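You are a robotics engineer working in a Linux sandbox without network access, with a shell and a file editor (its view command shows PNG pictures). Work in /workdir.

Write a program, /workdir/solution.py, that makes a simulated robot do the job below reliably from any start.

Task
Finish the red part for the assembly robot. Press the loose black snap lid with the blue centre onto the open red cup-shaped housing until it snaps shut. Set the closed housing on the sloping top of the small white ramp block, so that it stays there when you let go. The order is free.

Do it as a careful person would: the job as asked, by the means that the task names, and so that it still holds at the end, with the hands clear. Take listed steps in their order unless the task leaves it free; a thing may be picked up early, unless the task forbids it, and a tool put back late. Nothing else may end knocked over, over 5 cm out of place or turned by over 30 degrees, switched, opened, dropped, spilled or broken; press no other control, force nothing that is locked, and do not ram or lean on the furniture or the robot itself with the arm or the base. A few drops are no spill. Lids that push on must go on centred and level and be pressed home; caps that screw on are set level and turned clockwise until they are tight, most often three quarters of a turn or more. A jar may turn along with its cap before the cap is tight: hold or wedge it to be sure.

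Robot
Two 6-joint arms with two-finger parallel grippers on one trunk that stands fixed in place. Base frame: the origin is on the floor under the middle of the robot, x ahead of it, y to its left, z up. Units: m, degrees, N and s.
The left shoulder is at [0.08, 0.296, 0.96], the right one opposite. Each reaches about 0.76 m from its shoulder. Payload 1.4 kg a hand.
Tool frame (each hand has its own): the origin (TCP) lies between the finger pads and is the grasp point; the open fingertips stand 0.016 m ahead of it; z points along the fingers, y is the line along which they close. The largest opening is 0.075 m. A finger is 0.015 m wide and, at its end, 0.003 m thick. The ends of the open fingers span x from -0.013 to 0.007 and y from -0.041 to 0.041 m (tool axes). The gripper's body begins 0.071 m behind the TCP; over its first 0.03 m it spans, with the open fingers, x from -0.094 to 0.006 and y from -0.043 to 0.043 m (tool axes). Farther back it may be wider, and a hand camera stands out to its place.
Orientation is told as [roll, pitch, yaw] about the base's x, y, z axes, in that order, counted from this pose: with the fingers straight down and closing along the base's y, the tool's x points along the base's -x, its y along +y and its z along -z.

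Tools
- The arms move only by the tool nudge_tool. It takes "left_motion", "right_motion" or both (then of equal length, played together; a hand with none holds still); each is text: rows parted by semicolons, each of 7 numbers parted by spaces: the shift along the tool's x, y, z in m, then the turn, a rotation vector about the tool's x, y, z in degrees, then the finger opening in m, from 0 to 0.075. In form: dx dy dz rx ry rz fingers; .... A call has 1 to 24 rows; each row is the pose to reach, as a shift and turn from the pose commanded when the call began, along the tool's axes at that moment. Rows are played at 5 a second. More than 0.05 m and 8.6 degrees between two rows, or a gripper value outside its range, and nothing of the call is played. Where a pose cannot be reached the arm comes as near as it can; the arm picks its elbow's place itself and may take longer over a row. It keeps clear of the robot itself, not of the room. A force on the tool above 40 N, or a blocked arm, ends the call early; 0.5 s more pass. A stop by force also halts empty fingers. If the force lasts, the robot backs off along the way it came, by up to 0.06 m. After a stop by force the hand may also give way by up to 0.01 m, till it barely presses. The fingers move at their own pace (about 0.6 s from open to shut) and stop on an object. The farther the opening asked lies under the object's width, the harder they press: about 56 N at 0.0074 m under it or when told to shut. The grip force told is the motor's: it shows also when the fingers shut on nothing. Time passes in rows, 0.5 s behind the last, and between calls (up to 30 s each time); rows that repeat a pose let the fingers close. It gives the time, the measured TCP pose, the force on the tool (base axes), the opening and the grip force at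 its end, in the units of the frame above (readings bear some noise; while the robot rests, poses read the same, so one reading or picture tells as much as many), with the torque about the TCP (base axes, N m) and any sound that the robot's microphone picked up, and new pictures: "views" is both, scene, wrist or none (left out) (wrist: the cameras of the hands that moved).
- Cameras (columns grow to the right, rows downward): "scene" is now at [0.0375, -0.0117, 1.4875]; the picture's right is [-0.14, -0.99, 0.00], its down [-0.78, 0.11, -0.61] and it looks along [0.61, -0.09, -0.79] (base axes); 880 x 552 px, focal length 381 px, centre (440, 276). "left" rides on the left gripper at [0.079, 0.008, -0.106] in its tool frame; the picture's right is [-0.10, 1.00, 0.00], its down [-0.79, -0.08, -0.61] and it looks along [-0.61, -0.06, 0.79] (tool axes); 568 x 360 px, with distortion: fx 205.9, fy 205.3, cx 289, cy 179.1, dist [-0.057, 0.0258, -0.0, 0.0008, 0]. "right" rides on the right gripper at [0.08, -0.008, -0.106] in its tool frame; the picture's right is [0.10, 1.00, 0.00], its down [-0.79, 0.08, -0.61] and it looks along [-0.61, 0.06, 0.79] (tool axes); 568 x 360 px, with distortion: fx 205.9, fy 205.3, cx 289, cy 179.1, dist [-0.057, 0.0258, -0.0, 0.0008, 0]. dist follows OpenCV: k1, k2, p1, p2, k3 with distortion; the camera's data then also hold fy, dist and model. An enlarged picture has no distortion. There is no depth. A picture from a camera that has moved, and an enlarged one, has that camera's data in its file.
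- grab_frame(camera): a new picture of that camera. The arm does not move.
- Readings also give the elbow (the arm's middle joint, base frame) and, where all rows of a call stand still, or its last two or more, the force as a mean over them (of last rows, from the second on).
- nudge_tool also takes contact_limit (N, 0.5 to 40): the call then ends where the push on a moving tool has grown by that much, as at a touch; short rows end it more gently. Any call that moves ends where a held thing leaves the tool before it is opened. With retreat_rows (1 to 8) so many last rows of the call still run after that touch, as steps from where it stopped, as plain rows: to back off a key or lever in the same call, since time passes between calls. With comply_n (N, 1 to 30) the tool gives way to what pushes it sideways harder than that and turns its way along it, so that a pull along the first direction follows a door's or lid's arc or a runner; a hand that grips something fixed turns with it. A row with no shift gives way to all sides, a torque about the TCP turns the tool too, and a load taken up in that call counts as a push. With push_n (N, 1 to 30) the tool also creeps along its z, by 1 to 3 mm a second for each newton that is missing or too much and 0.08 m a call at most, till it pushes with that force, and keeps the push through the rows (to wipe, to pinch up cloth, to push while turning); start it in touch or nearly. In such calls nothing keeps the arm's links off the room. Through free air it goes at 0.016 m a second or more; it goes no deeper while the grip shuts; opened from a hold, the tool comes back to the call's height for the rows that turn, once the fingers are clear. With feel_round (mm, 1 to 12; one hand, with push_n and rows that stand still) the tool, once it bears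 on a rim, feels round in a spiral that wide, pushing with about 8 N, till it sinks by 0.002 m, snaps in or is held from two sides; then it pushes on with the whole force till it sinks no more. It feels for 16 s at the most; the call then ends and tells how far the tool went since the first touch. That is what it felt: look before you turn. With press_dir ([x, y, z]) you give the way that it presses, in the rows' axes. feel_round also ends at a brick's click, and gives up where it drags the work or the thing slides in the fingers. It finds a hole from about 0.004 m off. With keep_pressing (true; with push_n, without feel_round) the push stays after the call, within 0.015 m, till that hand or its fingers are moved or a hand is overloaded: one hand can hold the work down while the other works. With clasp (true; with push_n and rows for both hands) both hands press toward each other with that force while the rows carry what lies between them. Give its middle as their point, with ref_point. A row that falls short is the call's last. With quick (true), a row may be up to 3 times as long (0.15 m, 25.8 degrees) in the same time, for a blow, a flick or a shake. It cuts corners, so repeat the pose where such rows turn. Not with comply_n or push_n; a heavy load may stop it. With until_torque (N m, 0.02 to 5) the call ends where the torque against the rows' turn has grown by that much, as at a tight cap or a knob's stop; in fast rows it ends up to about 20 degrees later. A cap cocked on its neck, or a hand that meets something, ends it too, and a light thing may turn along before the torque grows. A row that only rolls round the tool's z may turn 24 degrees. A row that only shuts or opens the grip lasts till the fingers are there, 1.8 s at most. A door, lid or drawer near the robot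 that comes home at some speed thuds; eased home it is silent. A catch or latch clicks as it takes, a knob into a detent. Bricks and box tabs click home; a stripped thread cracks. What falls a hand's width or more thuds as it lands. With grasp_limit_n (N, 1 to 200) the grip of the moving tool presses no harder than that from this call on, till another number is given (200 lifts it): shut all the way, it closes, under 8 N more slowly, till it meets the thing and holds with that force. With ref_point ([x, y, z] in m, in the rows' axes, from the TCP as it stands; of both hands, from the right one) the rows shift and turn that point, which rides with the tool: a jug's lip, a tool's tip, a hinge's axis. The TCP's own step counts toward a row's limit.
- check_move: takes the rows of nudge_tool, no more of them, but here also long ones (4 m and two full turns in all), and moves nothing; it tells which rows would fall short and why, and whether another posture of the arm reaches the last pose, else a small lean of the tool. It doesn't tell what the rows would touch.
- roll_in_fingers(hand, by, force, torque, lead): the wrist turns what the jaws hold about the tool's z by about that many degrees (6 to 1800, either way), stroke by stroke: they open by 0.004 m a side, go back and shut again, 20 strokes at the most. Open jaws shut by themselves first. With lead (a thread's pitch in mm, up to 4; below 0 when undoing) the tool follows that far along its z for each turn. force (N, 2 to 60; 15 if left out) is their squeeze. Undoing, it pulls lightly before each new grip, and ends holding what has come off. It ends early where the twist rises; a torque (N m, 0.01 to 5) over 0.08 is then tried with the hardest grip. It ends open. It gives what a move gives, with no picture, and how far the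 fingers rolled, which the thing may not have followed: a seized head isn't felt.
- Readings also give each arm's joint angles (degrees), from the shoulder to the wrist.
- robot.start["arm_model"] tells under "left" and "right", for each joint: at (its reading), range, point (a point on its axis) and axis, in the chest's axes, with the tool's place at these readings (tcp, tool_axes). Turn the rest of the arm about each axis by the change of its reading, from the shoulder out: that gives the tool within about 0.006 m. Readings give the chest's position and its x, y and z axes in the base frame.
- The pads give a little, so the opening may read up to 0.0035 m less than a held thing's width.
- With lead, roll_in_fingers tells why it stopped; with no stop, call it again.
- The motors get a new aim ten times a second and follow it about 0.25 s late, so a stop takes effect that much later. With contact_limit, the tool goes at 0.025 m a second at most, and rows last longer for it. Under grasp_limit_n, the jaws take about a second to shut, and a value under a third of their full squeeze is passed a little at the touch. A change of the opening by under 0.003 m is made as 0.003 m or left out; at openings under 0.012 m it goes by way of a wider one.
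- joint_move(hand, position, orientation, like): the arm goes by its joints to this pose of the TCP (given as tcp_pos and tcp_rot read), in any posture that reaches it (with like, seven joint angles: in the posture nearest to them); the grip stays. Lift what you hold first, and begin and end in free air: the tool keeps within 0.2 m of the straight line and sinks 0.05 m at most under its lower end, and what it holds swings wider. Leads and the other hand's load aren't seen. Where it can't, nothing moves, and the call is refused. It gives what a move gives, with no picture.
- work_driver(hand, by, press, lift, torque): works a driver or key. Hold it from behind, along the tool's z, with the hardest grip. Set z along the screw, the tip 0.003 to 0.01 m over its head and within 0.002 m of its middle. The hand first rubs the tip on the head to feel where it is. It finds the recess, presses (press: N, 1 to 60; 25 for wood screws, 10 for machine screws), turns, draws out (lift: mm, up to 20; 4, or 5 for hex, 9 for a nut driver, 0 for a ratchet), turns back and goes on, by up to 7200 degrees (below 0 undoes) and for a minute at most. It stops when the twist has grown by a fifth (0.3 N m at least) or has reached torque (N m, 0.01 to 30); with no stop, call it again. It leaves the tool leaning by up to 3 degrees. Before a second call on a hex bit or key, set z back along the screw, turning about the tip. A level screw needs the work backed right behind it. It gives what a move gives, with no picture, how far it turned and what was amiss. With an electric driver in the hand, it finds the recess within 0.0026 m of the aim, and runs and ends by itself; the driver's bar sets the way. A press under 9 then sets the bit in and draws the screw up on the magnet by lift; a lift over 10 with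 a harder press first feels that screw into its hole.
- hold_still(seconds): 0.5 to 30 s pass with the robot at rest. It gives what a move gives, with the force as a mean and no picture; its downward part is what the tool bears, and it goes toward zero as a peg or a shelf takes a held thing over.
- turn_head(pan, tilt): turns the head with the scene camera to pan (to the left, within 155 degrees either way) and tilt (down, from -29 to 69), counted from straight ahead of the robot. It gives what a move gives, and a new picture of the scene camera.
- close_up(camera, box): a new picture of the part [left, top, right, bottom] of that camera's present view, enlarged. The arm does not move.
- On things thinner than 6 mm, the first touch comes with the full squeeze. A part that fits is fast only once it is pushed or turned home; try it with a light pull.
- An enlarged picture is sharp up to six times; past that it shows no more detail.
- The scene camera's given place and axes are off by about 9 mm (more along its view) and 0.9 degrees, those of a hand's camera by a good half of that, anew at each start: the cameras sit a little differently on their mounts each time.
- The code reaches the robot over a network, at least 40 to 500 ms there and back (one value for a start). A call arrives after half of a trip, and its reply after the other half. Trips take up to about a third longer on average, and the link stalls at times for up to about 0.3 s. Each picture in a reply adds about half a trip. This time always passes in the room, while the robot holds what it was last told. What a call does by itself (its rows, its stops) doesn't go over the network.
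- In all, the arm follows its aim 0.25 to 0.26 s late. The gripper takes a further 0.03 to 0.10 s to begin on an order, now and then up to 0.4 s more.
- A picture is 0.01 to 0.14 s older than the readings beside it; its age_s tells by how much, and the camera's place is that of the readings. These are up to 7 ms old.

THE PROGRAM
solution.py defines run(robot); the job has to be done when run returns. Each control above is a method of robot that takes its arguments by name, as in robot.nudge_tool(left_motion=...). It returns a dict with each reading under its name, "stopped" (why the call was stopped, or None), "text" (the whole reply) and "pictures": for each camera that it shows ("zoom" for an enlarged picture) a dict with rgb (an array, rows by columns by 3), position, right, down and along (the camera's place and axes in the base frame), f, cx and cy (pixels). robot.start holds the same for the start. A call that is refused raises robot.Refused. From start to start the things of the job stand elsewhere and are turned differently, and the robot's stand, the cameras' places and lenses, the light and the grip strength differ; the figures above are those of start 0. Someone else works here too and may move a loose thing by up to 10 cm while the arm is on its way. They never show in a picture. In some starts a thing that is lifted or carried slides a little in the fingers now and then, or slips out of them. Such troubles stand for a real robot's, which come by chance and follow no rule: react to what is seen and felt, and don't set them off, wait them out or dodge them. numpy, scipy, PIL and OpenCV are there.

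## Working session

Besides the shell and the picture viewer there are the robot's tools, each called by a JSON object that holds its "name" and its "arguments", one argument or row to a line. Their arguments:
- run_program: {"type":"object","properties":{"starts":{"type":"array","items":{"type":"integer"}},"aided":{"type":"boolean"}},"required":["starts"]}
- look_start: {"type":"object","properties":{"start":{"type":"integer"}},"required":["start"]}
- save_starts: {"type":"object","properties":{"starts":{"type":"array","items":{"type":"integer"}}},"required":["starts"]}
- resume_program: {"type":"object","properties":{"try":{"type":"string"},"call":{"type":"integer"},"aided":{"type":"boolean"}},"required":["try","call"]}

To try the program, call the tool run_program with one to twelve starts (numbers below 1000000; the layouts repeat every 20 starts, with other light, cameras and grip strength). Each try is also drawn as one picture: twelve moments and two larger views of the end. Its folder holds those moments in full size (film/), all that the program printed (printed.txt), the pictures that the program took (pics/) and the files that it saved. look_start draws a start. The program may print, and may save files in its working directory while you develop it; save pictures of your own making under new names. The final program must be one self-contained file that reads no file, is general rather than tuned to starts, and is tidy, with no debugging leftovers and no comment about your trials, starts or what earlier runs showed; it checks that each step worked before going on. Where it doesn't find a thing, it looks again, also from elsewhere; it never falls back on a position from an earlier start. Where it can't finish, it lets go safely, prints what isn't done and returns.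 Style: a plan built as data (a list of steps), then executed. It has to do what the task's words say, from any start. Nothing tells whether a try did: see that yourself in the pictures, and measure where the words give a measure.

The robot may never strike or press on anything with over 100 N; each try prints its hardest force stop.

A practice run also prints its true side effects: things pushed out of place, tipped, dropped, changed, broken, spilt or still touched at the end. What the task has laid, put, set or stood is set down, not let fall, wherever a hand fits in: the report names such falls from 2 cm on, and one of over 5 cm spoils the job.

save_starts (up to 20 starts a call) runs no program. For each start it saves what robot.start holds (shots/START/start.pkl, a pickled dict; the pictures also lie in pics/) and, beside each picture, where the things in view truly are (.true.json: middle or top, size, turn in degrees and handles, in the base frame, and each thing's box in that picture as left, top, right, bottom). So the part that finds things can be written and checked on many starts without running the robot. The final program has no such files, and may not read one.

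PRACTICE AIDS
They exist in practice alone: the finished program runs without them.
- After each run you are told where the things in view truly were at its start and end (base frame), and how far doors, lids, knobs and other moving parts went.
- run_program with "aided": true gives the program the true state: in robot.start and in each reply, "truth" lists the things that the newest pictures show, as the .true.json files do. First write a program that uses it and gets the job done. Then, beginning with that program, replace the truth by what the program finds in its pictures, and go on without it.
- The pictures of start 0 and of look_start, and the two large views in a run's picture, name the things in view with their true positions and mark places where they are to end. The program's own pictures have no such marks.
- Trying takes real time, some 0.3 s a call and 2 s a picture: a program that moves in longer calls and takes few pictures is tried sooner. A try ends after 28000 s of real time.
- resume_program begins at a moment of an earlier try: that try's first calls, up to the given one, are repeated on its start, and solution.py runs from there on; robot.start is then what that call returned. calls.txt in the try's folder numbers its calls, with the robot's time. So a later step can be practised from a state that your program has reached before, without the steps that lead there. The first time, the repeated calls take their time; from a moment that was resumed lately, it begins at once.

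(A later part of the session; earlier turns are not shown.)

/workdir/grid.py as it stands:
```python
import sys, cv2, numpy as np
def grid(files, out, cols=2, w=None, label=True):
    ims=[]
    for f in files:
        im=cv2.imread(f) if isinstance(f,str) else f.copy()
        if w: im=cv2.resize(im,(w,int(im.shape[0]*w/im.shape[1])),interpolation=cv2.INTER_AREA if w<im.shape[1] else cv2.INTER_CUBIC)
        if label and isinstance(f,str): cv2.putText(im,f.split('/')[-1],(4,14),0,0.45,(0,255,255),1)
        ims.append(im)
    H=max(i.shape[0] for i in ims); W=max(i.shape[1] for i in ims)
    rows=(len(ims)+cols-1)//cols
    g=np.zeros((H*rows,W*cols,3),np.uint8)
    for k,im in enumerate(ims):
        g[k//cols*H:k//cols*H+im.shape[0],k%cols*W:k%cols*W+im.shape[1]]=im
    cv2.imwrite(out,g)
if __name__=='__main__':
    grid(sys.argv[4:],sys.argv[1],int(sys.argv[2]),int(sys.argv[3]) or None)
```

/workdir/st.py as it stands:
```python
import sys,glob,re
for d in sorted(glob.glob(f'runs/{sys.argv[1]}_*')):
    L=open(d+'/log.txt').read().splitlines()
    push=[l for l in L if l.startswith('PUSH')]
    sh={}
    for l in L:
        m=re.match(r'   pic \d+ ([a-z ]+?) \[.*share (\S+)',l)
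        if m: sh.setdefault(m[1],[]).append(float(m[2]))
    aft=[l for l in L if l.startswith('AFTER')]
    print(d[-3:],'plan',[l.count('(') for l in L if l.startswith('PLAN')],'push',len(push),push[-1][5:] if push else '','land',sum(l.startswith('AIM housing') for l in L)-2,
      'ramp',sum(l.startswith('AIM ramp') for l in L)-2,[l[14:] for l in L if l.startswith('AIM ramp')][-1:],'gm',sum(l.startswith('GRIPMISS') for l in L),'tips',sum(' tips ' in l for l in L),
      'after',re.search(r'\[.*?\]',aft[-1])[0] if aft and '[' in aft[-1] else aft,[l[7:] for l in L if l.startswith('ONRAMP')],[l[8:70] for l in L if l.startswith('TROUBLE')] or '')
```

{"name": "run_program", "arguments": {
  "starts": [241,242,243,244,246,247,249,250,251,252,254,255]
}}

```text
start 241: the program ran to its end; ended at 190 s after 164 calls; force stops 0; side effects: none; picture: runs/034_start241/film.png
truly, at the start (base frame, m): flanged housing middle [0.479, 0.077, 0.932], turned 113.0 degrees; steep ramp block middle [0.48, 0.168, 0.938], turned -149.0 degrees; card box middle [0.645, 0.288, 0.95], turned 21.0 degrees; bench scale tare button middle [0.594, -0.537, 0.939], slid to -0.0 (shut 0.0, open 0.002); fixture board middle [0.669, 0.524, 0.923], turned 0.0 degrees; snap lid middle [0.5, -0.087, 0.925], turned 0.0 degrees
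truly, at the end (base frame, m): flanged housing middle [0.468, 0.169, 0.951], turned 129.0 degrees; steep ramp block middle [0.48, 0.168, 0.938], turned -149.0 degrees; bench scale tare button middle [0.594, -0.537, 0.939], slid to -0.0 (shut 0.0, open 0.002); snap lid middle [0.463, 0.166, 0.964], turned 45.0 degrees; workpiece middle [0.499, 0.76, 0.933], turned 50.0 degrees; small plastic case middle [0.407, 0.618, 0.662], turned 0.0 degrees; card box middle [0.645, 0.288, 0.95], turned 21.0 degrees; fixture board middle [0.669, 0.524, 0.923], turned 0.0 degrees; bench scale middle [0.68, -0.482, 0.929], turned -90.0 degrees
truly, parts that move: bench scale tare button slides from 0 (shut) to 2 (open) mm: -0 at the start, -0 to -0 on the way, -0 at the end
A step failed: the housing is not where it was.
Done: the lid is snapped shut and the closed housing stands on the ramp.

start 242: the program ran to its end; ended at 171 s after 159 calls; force stops 0; side effects: none; picture: runs/034_start242/film.png
truly, at the start (base frame, m): flanged housing middle [0.555, 0.004, 0.932], turned -167.0 degrees; steep ramp block middle [0.478, 0.235, 0.938], turned -104.0 degrees; card box middle [0.645, 0.338, 0.95], turned 21.0 degrees; snap lid middle [0.5, -0.064, 0.925], turned 0.0 degrees
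truly, at the end (base frame, m): flanged housing middle [0.465, 0.229, 0.951], turned -154.0 degrees; steep ramp block middle [0.478, 0.235, 0.938], turned -104.0 degrees; snap lid middle [0.464, 0.223, 0.964], turned 44.0 degrees; bench scale tare button middle [0.594, -0.514, 0.939], slid to -0.0 (shut 0.0, open 0.002); card box middle [0.645, 0.338, 0.95], turned 21.0 degrees; workpiece middle [0.499, 0.81, 0.933], turned 50.0 degrees; fixture board middle [0.669, 0.574, 0.923], turned 0.0 degrees; bench scale middle [0.68, -0.459, 0.929], turned -90.0 degrees; small plastic case middle [0.407, 0.668, 0.662], turned 0.0 degrees
truly, parts that move: bench scale tare button slides from 0 (shut) to 2 (open) mm: -0 at the start, -0 to -0 on the way, -0 at the end; feed belt key slides from 0 (shut) to 3 (open) mm: -0 at the start, -0 to -0 on the way, -0 at the end
Done: the lid is snapped shut and the closed housing stands on the ramp.

start 243: the program ran to its end; ended at 268 s after 258 calls; force stops 0; side effects: none; picture: runs/034_start243/film.png
truly, at the start (base frame, m): flanged housing middle [0.463, -0.079, 0.932], turned 124.0 degrees; steep ramp block middle [0.491, 0.164, 0.938], turned 13.0 degrees; card box middle [0.645, 0.338, 0.95], turned 21.0 degrees; snap lid middle [0.5, -0.153, 0.925], turned 0.0 degrees
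truly, at the end (base frame, m): flanged housing middle [0.502, 0.161, 0.951], turned 146.0 degrees; steep ramp block middle [0.491, 0.164, 0.938], turned 13.0 degrees; bench scale tare button middle [0.594, -0.603, 0.939], slid to -0.0 (shut 0.0, open 0.002); snap lid middle [0.507, 0.162, 0.964], turned 39.0 degrees; card box middle [0.645, 0.338, 0.95], turned 21.0 degrees; workpiece middle [0.499, 0.81, 0.933], turned 50.0 degrees
truly, parts that move: bench scale tare button slides from 0 (shut) to 2 (open) mm: -0 at the start, -0 to -0 on the way, -0 at the end; feed belt key slides from 0 (shut) to 3 (open) mm: -0 at the start, -0 to -0 on the way, -0 at the end; place key slides from 0 (shut) to 3 (open) mm: -0 at the start, -0 to -0 on the way, -0 at the end
Done: the lid is snapped shut and the closed housing stands on the ramp.

start 244: the program ran to its end; ended at 160 s after 121 calls; force stops 0; side effects: none; picture: runs/034_start244/film.png
truly, at the start (base frame, m): flanged housing middle [0.476, -0.007, 0.932], turned -179.0 degrees; steep ramp block middle [0.489, 0.139, 0.938], turned -36.0 degrees; card box middle [0.645, 0.338, 0.95], turned 21.0 degrees; bench scale tare button middle [0.594, -0.624, 0.939], slid to -0.0 (shut 0.0, open 0.002); snap lid middle [0.5, -0.174, 0.925], turned 0.0 degrees
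truly, at the end (base frame, m): flanged housing middle [0.495, 0.13, 0.951], turned -162.0 degrees; steep ramp block middle [0.489, 0.139, 0.938], turned -36.0 degrees; bench scale tare button middle [0.594, -0.624, 0.939], slid to -0.0 (shut 0.0, open 0.002); snap lid middle [0.499, 0.127, 0.964], turned 35.0 degrees; card box middle [0.645, 0.338, 0.95], turned 21.0 degrees; blue kit tray middle [0.665, -0.369, 0.926], turned 0.0 degrees; workpiece middle [0.665, -0.344, 0.936], turned 120.0 degrees; workpiece middle [0.499, 0.81, 0.933], turned 50.0 degrees
truly, parts that move: bench scale tare button slides from 0 (shut) to 2 (open) mm: -0 at the start, -0 to -0 on the way, -0 at the end; feed belt key slides from 0 (shut) to 3 (open) mm: -0 at the start, -0 to -0 on the way, -0 at the end; place key slides from 0 (shut) to 3 (open) mm: -0 at the start, -0 to -0 on the way, -0 at the end
Done: the lid is snapped shut and the closed housing stands on the ramp.

start 246: the program ran to its end; ended at 197 s after 156 calls; force stops 0; side effects: none; picture: runs/034_start246/film.png
truly, at the start (base frame, m): flanged housing middle [0.487, 0.049, 0.932], turned 87.0 degrees; steep ramp block middle [0.47, 0.128, 0.938], turned -97.0 degrees; snap lid middle [0.55, -0.082, 0.925], turned 0.0 degrees; card box middle [0.695, 0.288, 0.95], turned 21.0 degrees; workpiece middle [0.715, -0.252, 0.936], turned 120.0 degrees; blue kit tray middle [0.715, -0.277, 0.926], turned 0.0 degrees; bench scale tare button middle [0.644, -0.532, 0.939], slid to -0.0 (shut 0.0, open 0.002)
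truly, at the end (base frame, m): flanged housing middle [0.462, 0.119, 0.951], turned 88.0 degrees; steep ramp block middle [0.47, 0.128, 0.938], turned -97.0 degrees; bench scale tare button middle [0.644, -0.532, 0.939], slid to -0.0 (shut 0.0, open 0.002); snap lid middle [0.462, 0.114, 0.964], turned 25.0 degrees; workpiece middle [0.549, 0.76, 0.933], turned 50.0 degrees
truly, parts that move: bench scale tare button slides from 0 (shut) to 2 (open) mm: -0 at the start, -0 to -0 on the way, -0 at the end
Done: the lid is snapped shut and the closed housing stands on the ramp.

start 247: the program ran to its end; ended at 150 s after 127 calls; force stops 0; side effects: none; picture: runs/034_start247/film.png
truly, at the start (base frame, m): flanged housing middle [0.483, -0.061, 0.932], turned 68.0 degrees; steep ramp block middle [0.518, 0.089, 0.938], turned 138.0 degrees; card box middle [0.645, 0.238, 0.95], turned 21.0 degrees; bench scale tare button middle [0.594, -0.61, 0.939], slid to -0.0 (shut 0.0, open 0.002); snap lid middle [0.5, -0.16, 0.925], turned 0.0 degrees; fixture board middle [0.669, 0.474, 0.923], turned 0.0 degrees
truly, at the end (base frame, m): flanged housing middle [0.514, 0.1, 0.951], turned 74.0 degrees; steep ramp block middle [0.517, 0.089, 0.938], turned 137.0 degrees; workpiece middle [0.499, 0.71, 0.933], turned 50.0 degrees; workpiece middle [0.473, 0.746, 0.933], turned 0.0 degrees; bench scale tare button middle [0.594, -0.61, 0.939], slid to -0.0 (shut 0.0, open 0.002); small plastic case middle [0.407, 0.568, 0.662], turned 0.0 degrees; fixture board middle [0.669, 0.474, 0.923], turned 0.0 degrees; blue kit tray middle [0.665, -0.355, 0.926], turned 0.0 degrees; workpiece middle [0.665, -0.33, 0.936], turned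 120.0 degrees
truly, parts that move: bench scale tare button slides from 0 (shut) to 2 (open) mm: -0 at the start, -0 to -0 on the way, -0 at the end
Done: the lid is snapped shut and the closed housing stands on the ramp.

start 249: the program ran to its end; ended at 327 s after 260 calls; force stops 0; side effects: none; picture: runs/034_start249/film.png
truly, at the start (base frame, m): flanged housing middle [0.497, -0.052, 0.932], turned 106.0 degrees; steep ramp block middle [0.485, 0.156, 0.938], turned 56.0 degrees; card box middle [0.645, 0.338, 0.95], turned 21.0 degrees; snap lid middle [0.5, -0.125, 0.925], turned 0.0 degrees
truly, at the end (base frame, m): flanged housing middle [0.494, 0.161, 0.951], turned 132.0 degrees; steep ramp block middle [0.485, 0.156, 0.938], turned 56.0 degrees; bench scale tare button middle [0.594, -0.575, 0.939], slid to -0.0 (shut 0.0, open 0.002); snap lid middle [0.497, 0.166, 0.964], turned 46.0 degrees; card box middle [0.645, 0.338, 0.95], turned 21.0 degrees; workpiece middle [0.499, 0.81, 0.933], turned 50.0 degrees; bench scale middle [0.68, -0.52, 0.929], turned -90.0 degrees; fixture board middle [0.669, 0.574, 0.923], turned 0.0 degrees
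truly, parts that move: bench scale tare button slides from 0 (shut) to 2 (open) mm: -0 at the start, -0 to -0 on the way, -0 at the end; feed belt key slides from 0 (shut) to 3 (open) mm: -0 at the start, -0 to -0 on the way, -0 at the end
A step failed: the housing is not where it was.
A step failed: the right hand was stopped: stopped in row 2 (right hand): the arm was blocked; the commanded pose is now the measured one.
Done: the lid is snapped shut and the closed housing stands on the ramp.

start 250: the program ran to its end; ended at 233 s after 210 calls; force stops 0; side effects: none; picture: runs/034_start250/film.png
truly, at the start (base frame, m): flanged housing middle [0.49, -0.06, 0.932], turned -90.0 degrees; steep ramp block middle [0.497, 0.088, 0.938], turned -134.0 degrees; card box middle [0.645, 0.338, 0.95], turned 21.0 degrees; snap lid middle [0.5, -0.171, 0.925], turned 0.0 degrees
truly, at the end (base frame, m): flanged housing middle [0.487, 0.084, 0.951], turned -72.0 degrees; steep ramp block middle [0.497, 0.088, 0.938], turned -134.0 degrees; bench scale tare button middle [0.594, -0.621, 0.939], slid to -0.0 (shut 0.0, open 0.002); card box middle [0.645, 0.338, 0.95], turned 21.0 degrees; blue kit tray middle [0.665, -0.366, 0.926], turned 0.0 degrees; workpiece middle [0.499, 0.81, 0.933], turned 50.0 degrees; workpiece middle [0.665, -0.341, 0.936], turned 120.0 degrees; fixture board middle [0.669, 0.574, 0.923], turned 0.0 degrees; snap lid middle [0.484, 0.08, 0.964], turned 26.0 degrees; bench scale middle [0.68, -0.566, 0.929], turned -90.0 degrees
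truly, parts that move: bench scale tare button slides from 0 (shut) to 2 (open) mm: -0 at the start, -0 to -0 on the way, -0 at the end; feed belt key slides from 0 (shut) to 3 (open) mm: -0 at the start, -0 to -0 on the way, -0 at the end; place key slides from 0 (shut) to 3 (open) mm: -0 at the start, -0 to -0 on the way, -0 at the end
Done: the lid is snapped shut and the closed housing stands on the ramp.

start 251: the program ran to its end; ended at 199 s after 172 calls; force stops 0; side effects: none; picture: runs/034_start251/film.png
truly, at the start (base frame, m): flanged housing middle [0.476, 0.08, 0.932], turned 39.0 degrees; steep ramp block middle [0.515, 0.195, 0.938], turned 92.0 degrees; card box middle [0.645, 0.238, 0.95], turned 21.0 degrees; bench scale tare button middle [0.594, -0.579, 0.939], slid to -0.0 (shut 0.0, open 0.002); fixture board middle [0.669, 0.474, 0.923], turned 0.0 degrees; snap lid middle [0.5, -0.129, 0.925], turned 0.0 degrees
truly, at the end (base frame, m): flanged housing middle [0.513, 0.204, 0.953], turned 50.0 degrees; steep ramp block middle [0.513, 0.194, 0.938], turned 94.0 degrees; workpiece middle [0.499, 0.71, 0.933], turned 50.0 degrees; workpiece middle [0.473, 0.746, 0.933], turned 0.0 degrees; bench scale tare button middle [0.594, -0.579, 0.939], slid to -0.0 (shut 0.0, open 0.002); snap lid middle [0.513, 0.208, 0.966], turned 55.0 degrees; small plastic case middle [0.407, 0.568, 0.662], turned 0.0 degrees; fixture board middle [0.669, 0.474, 0.923], turned 0.0 degrees; blue kit tray middle [0.665, -0.324, 0.926], turned 0.0 degrees; bench scale middle [0.68, -0.524, 0.929], turned -90.0 degrees
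truly, parts that move: bench scale tare button slides from 0 (shut) to 2 (open) mm: -0 at the start, -0 to -0 on the way, -0 at the end
A step failed: the housing is not where it was.
Done: the lid is snapped shut and the closed housing stands on the ramp.

start 252: the program ran to its end; ended at 182 s after 159 calls; force stops 0; side effects: none; picture: runs/034_start252/film.png
truly, at the start (base frame, m): flanged housing middle [0.539, 0.066, 0.932], turned -66.0 degrees; steep ramp block middle [0.429, 0.203, 0.938], turned -93.0 degrees; card box middle [0.645, 0.288, 0.95], turned 21.0 degrees; bench scale tare button middle [0.594, -0.553, 0.939], slid to -0.0 (shut 0.0, open 0.002); fixture board middle [0.669, 0.524, 0.923], turned 0.0 degrees
truly, at the end (base frame, m): flanged housing middle [0.359, 0.253, 0.951], turned -48.0 degrees; steep ramp block middle [0.365, 0.263, 0.938], turned -87.0 degrees; snap lid middle [0.359, 0.247, 0.964], turned 49.0 degrees; bench scale tare button middle [0.594, -0.553, 0.939], slid to -0.0 (shut 0.0, open 0.002); workpiece middle [0.499, 0.76, 0.933], turned 50.0 degrees; workpiece middle [0.473, 0.796, 0.933], turned 0.0 degrees; fixture board middle [0.669, 0.524, 0.923], turned 0.0 degrees; small plastic case middle [0.407, 0.618, 0.662], turned 0.0 degrees; card box middle [0.645, 0.288, 0.95], turned 21.0 degrees
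truly, parts that move: bench scale tare button slides from 0 (shut) to 2 (open) mm: -0 at the start, -0 to -0 on the way, -0 at the end
A step failed: a part has been moved.
Done: the lid is snapped shut and the closed housing stands on the ramp.

start 254: the program ran to its end; ended at 105 s after 98 calls; force stops 0; side effects: none; picture: runs/034_start254/film.png
truly, at the start (base frame, m): flanged housing middle [0.534, 0.161, 0.932], turned -86.0 degrees; steep ramp block middle [0.438, 0.165, 0.938], turned 2.0 degrees; card box middle [0.645, 0.388, 0.95], turned 21.0 degrees; snap lid middle [0.5, 0.013, 0.925], turned 0.0 degrees; bench scale tare button middle [0.594, -0.437, 0.939], slid to -0.0 (shut 0.0, open 0.002)
truly, at the end (base frame, m): flanged housing middle [0.448, 0.16, 0.951], turned -90.0 degrees; steep ramp block middle [0.438, 0.165, 0.938], turned 2.0 degrees; snap lid middle [0.453, 0.161, 0.964], turned 14.0 degrees; bench scale tare button middle [0.594, -0.437, 0.939], slid to -0.0 (shut 0.0, open 0.002); card box middle [0.645, 0.388, 0.95], turned 21.0 degrees
truly, parts that move: bench scale tare button slides from 0 (shut) to 2 (open) mm: -0 at the start, -0 to -0 on the way, -0 at the end
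Done: the lid is snapped shut and the closed housing stands on the ramp.

start 255: the program ran to its end; ended at 148 s after 137 calls; force stops 0; side effects: none; picture: runs/034_start255/film.png
truly, at the start (base frame, m): flanged housing middle [0.508, 0.031, 0.932], turned -104.0 degrees; steep ramp block middle [0.559, 0.201, 0.938], turned -14.0 degrees; bench scale tare button middle [0.594, -0.531, 0.939], slid to -0.0 (shut 0.0, open 0.002); card box middle [0.645, 0.438, 0.95], turned 21.0 degrees; snap lid middle [0.5, -0.081, 0.925], turned 0.0 degrees
truly, at the end (base frame, m): flanged housing middle [0.568, 0.195, 0.951], turned -84.0 degrees; steep ramp block middle [0.56, 0.201, 0.938], turned -14.0 degrees; bench scale tare button middle [0.594, -0.531, 0.939], slid to -0.0 (shut 0.0, open 0.002); card box middle [0.645, 0.438, 0.95], turned 21.0 degrees; snap lid middle [0.573, 0.194, 0.964], turned 50.0 degrees; gauge probe middle [0.655, -0.625, 1.092], slid to -0.0 (shut 0.0, open 0.05)
truly, parts that move: bench scale tare button slides from 0 (shut) to 2 (open) mm: -0 at the start, -0 to -0 on the way, -0 at the end; feed belt key slides from 0 (shut) to 3 (open) mm: -0 at the start, -0 to -0 on the way, -0 at the end; gauge probe slides from 0 (shut) to 50 (open) mm: -0 at the start, -0 to -0 on the way, -0 at the end; place key slides from 0 (shut) to 3 (open) mm: -0 at the start, -0 to -0 on the way, -0 at the end
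Done: the lid is snapped shut and the closed housing stands on the ramp.
```

```bash
cd /workdir; python3 st.py 034 | cut -c1-330
```

```text
241 plan [3, 3] push 2 26.0 True land 3 ramp 1 ['0.0'] gm 6 tips 4 after [ 0.38  0.01 -0.23] ['[ 1.6 -2.7  0.7]'] ['the housing is not where it was']
242 plan [3] push 3 24.0 True land 2 ramp 2 ['0.0'] gm 5 tips 4 after [ 0.56  0.02 -0.22] ['[ 0.9 -7.3  1.3]'] 
243 plan [2] push 11 20.0 True land 10 ramp 6 ['3.9'] gm 5 tips 4 after [ 0.16 -0.02 -0.07] ['[-0.8  0.2  1.9]'] 
244 plan [2] push 4 22.0 True land 1 ramp 1 ['0.0'] gm 5 tips 4 after [ 0.18 -0.01 -0.04] ['[ 1.2 -1.   0.2]'] 
246 plan [3] push 2 16.0 True land 3 ramp 1 ['0.0'] gm 7 tips 6 after [ 0.35 -0.   -0.22] ['[ 0.9 -3.4  0.7]'] 
247 plan [2] push 3 16.0 True land 5 ramp 2 ['0.0'] gm 5 tips 4 after [ 0.24 -0.02 -0.07] ['[ 0.8 -0.6 -0.8]'] 
249 plan [2, 3, 1] push 6 26.0 False land 5 ramp 1 ['0.0'] gm 14 tips 4 after [] ['[-0.6  0.8  0.2]'] ['the housing is not where it was', 'the right hand was stopped: stopped in row 2 (right hand): the']
250 plan [2] push 11 18.0 True land 7 ramp 1 ['0.0'] gm 5 tips 2 after [-0.21 -0.02  0.25] ['[ 0.1 -1.6 -1.1]'] 
251 plan [3, 3] push 3 14.0 True land 2 ramp 1 ['0.0'] gm 8 tips 5 after [ 0.46 -0.01 -0.32] ['[-4.   6.5  1. ]'] ['the housing is not where it was']
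252 plan [3, 2] push 4 18.0 True land 1 ramp 1 ['0.0'] gm 4 tips 4 after [ 0.13  0.   -0.13] ['[-0.4 -2.2 -0. ]'] ['a part has been moved']
254 plan [2] push 1 20.0 True land 1 ramp 1 ['0.0'] gm 6 tips 2 after [-0.03  0.01 -0.  ] ['[-1.3  2.2  3. ]'] 
255 plan [3] push 1 18.0 True land 5 ramp 1 ['8.0'] gm 6 tips 4 after [ 0.4  -0.   -0.21] ['[2.2 0.1 0.8]'] 
```

```bash
cd /workdir && sed -n '/STEP set_on_ramp/,$p' runs/034_start251/log.txt | cut -c1-150 | tail -22; echo; grep -B12 -A6 "TROUBLE the right hand was" runs/034_start249/log.txt | cut -c1-190; n=$(sed -n '/STEP set_on_ramp/,$p' runs/034_start251/log.txt | grep -B9 ONRAMP | grep pic | tail -2 | awk '{printf "runs/034_start251/dbg_%03d.jpg ", $2}'); python3 grid.py view/a.png 3 560 $n $(ls runs/034_start251/dbg_*.jpg | tail -1)
```

```text
   pic 77 closed housing [0.5267 0.1907 0.944 ] lean [-22.2  -2. ] share 0.94
   pic 78 ramp [0.5224 0.195  0.9092] lean [-0. -0.] share 0.76
SIGHT ramp rtz [-0.04  0.12 11.56] ang 0.5 tip in part [-0.5  0.5 10.2] g 27.4 skew [-3.5 -5.9  2.2]
   l t185.8 at [524.  200.8 958.3] q [ 2.8 32.5 72.5 49.9 62.8  1.3] lag [-0.1   0.75  0.    0.    0.    0.1 ] F [0.0, 1.2, 1.2] w 0.0382 58.1 
   pic 79 closed housing [0.5266 0.1903 0.9337] lean [-22.1  -0.8] share 0.92
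   pic 80 ramp [0.5225 0.1952 0.9097] lean [0.1 0.1] share 0.8
SIGHT ramp rtz [-0.17 -0.46  0.67] ang 0.7 tip in part [-0.5  0.5 10.2] g 27.4 skew [-3.4 -6.1  2.2]
   l t187.1 at [524.6 200.  959.6] q [ 2.8 32.5 72.2 50.  62.7  1.2] lag [ 0.   0.   0.3 -0.1  0.1  0.1] F [6.0, 0.9, 2.6] w 0.0382 58.2 
   l t188.6 at [524.6 199.9 959.4] q [ 2.8 32.5 72.1 50.  62.8  1.3] lag [ 0.   0.   0.4 -0.1  0.   0. ] F [-1.21, 0.26, -0.71] w 0.0564 0.3 
   l t190.2 at [506.1 215.9 993.3] q [ 0.8 27.7 71.9 55.5 61.8 -0.8] lag [-0.3  -0.36 -0.87  0.81 -0.13 -0.43] F [-0.6, -0.7, -1.8] w 0.0564 0.1 
      miss r,t,z [ 0.2 -1.   2.8]
   pic 81 closed housing [0.5219 0.2025 0.9304] lean [-16.7  -3.2] share 0.93
ONRAMP [-4.   6.5  1. ]
STEP review left closed housing ramp
   l t191.6 at [ 506.9  215.4 1010.2] q [ 0.9 28.9 66.2 60.5 61.8 -1. ] lag [-0.1   0.06  0.41 -0.44  0.    0.2 ] F [-6.2, -0.1, -2.9] w 0.0564 0.1 
      miss r,t,z [ 0.9 -0.3  0.6]
   l t194.7 at [ 248.6  456.5 1030.9] q [-38.9  -0.7  92.9  81.9  91.5   1.5] lag [-0.22 -0.64 -0.7   1.12  0.43 -0.12] F [-1.0, -1.9, -3.0] w 0.0749 
      miss r,t,z [-1.5 -1.4 -5.1]
   pic 82 ramp [0.5062 0.1923 0.9225] lean [0.1 0.7] share 0.55
   pic 83 ramp [ 0.609  -0.3552  0.8952] lean [ 1.  -1.3] share 0.28
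   pic 84 closed housing [0.5062 0.1989 0.9434] lean [-16.8  -1.4] share 0.94
REVIEW [-14.  -2.] [-10.   4.]

   r t255.6 at [395.9  -9.1 960.9] q [39.7 23.3 82.1 48.2 86.4 -0.9] lag [-0.1   1.11 -0.54  1.79  0.13 -0.01] F [-2.9, -1.6, 0.1] w 0.0383 58.4 
PUSH 26.0 False
   pic 81 lid top [ 0.3984 -0.0071  0.9402] lean [-0.5 -1.1] share 0.87
   pic 82 housing [ 0.3981 -0.0071  0.9155] lean [0.1 0. ] share 1.0
SIGHT housing rtz [ 0.3  -0.17  2.63] ang 1.2 tip in part [-1.  -0.3  4.1] g 28.6 skew [ 2.9 -2.4 -1.6]
   r t257.8 at [395.4  -9.6 960.2] q [39.6 23.6 81.7 48.7 86.4 -1. ] lag [0.   3.25 1.71 2.1  0.52 0.  ] F [-1.5, 0.2, 9.2] w 0.0383 58.6 
   r t259.4 at [395.5  -9.6 958.8] q [39.7 23.8 81.6 48.7 86.6 -1. ] lag [-0.1   4.89  3.19  2.7   0.62 -0.06] F [-2.3, -1.1, 14.8] w 0.0383 58.7 
   r t260.6 at [395.9 -10.  958.5] q [39.6 23.8 81.6 48.7 86.6 -1. ] lag [ 0.    5.5   3.65  2.9   0.72 -0.08] F [-2.4, -1.2, 18.3] w 0.0383 58.3 
   r t261.7 at [396.2 -10.  957.8] q [39.7 23.9 81.7 48.7 86.8 -1.1] lag [-0.1   6.02  4.01  3.1   0.62 -0.01] F [-2.0, -2.3, 18.8] w 0.0383 57.8 
   r t262.9 at [396.2 -10.1 957.5] q [39.7 23.9 81.7 48.6 86.9 -1.1] lag [-0.1   6.63  4.47  3.39  0.61 -0.03] F [-1.9, -1.1, 21.8] w 0.0383 58.6 
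   r t264.0 at [395.8 -10.5 956.4] q [39.7 24.  81.8 48.6 87.  -1.2] lag [-0.1   7.14  4.83  3.59  0.6   0.05] F [-4.1, -1.6, 22.4] w 0.0383 58.6 
   r t265.2 at [395.3 -11.  952.7] q [39.9 24.3 82.2 48.5 87.4 -1.2] lag [-0.3   7.45  4.89  3.88  0.29  0.03] F [-2.2, -1.8, 25.0] w 0.0383 58.5 
TROUBLE the right hand was stopped: stopped in row 2 (right hand): the arm was blocked; the commanded pose is now the measured one
   r t267.8 at [398.2  -6.4 958.8] q [40.  23.7 82.  47.4 87.1 -1.1] lag [0. 0. 0. 0. 0. 0.] F [-2.02, -2.06, 0.66] w 0.0383 58.2 {'stops so far': 1}
   r t269.4 at [396.6  -8.  956.2] q [40.  24.  82.  47.9 87.1 -1.1] lag [ 0.  -0.3  0.  -0.5  0.   0. ] F [-1.44, -1.23, 0.5] w 0.0563 0.1 {'stops so far': 1}
   r t271.5 at [ 395.6   -9.7 1001.2] q [40.  26.5 67.6 62.  87.3 -1.1] lag [ 0.   -0.68 -0.25 -0.61 -0.2   0.  ] F [-6.6, -6.0, -5.2] w 0.0563 0.0 {'stops so far': 1}
      miss r,t,z [ -1.9  -0.6 -10.4]
   r t272.5 at [ 395.2   -9.3 1006.5] q [40.  25.1 68.8 60.7 87.2 -1.1] lag [ 0.   -0.8  -0.46  0.02 -0.32  0.  ] F [5.3, 4.1, 2.3] w 0.0563 0.1 {'stops so far': 1}
      miss r,t,z [-1.9 -0.1 -5.1]
```

View /workdir/view/a.png

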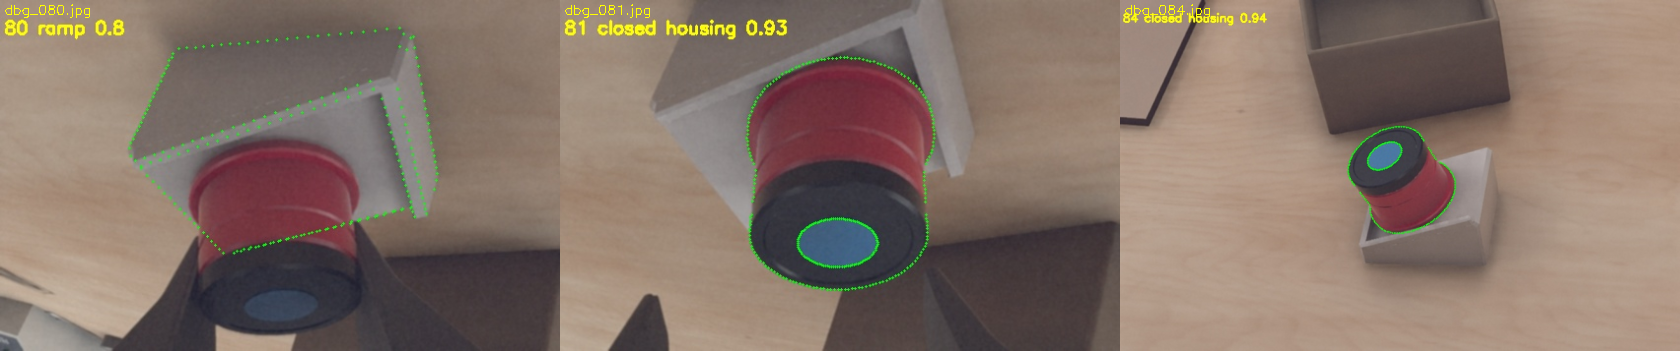

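```bash
cd /workdir && ls && wc -l vis.py parts.py arm.py hand.py job.py && cat mk.sh
```

```text
V.py
__pycache__
arm.py
dbg.py
dev.py
ends.py
exp.py
exp2.py
exp3.py
exp4.py
exp5.py
exp6.py
exp_lid.py
geo1.py
geo2.py
geo3.py
geo4.py
geo5.py
geo6.py
geo7.py
grid.py
hand.py
id1.py
id2.py
id3.py
job.py
keep
kin.py
mk.sh
old
parts.py
pics
plot.py
push.npy
ramp_fits.pkl
ramp_views.pkl
runs
rv.py
shots
solution.py
st.py
start0
t1.py
t10.py
t11.py
t12.py
t2.py
t3.py
t4.py
t5.py
t6.py
t7.py
t8.py
t9.py
view
vis.py
xlib.py
  321 vis.py
  119 parts.py
   95 arm.py
  258 hand.py
  502 job.py
 1295 total
# debug build; `sh mk.sh final` strips the DBG lines
if [ "$1" = final ]; then cat vis.py parts.py arm.py hand.py job.py | grep -v '^ *DBG' > solution.py
else cat vis.py parts.py arm.py hand.py dbg.py job.py > solution.py; fi
cat vis.py parts.py arm.py hand.py job.py | grep -v '^ *DBG' > V.py
```

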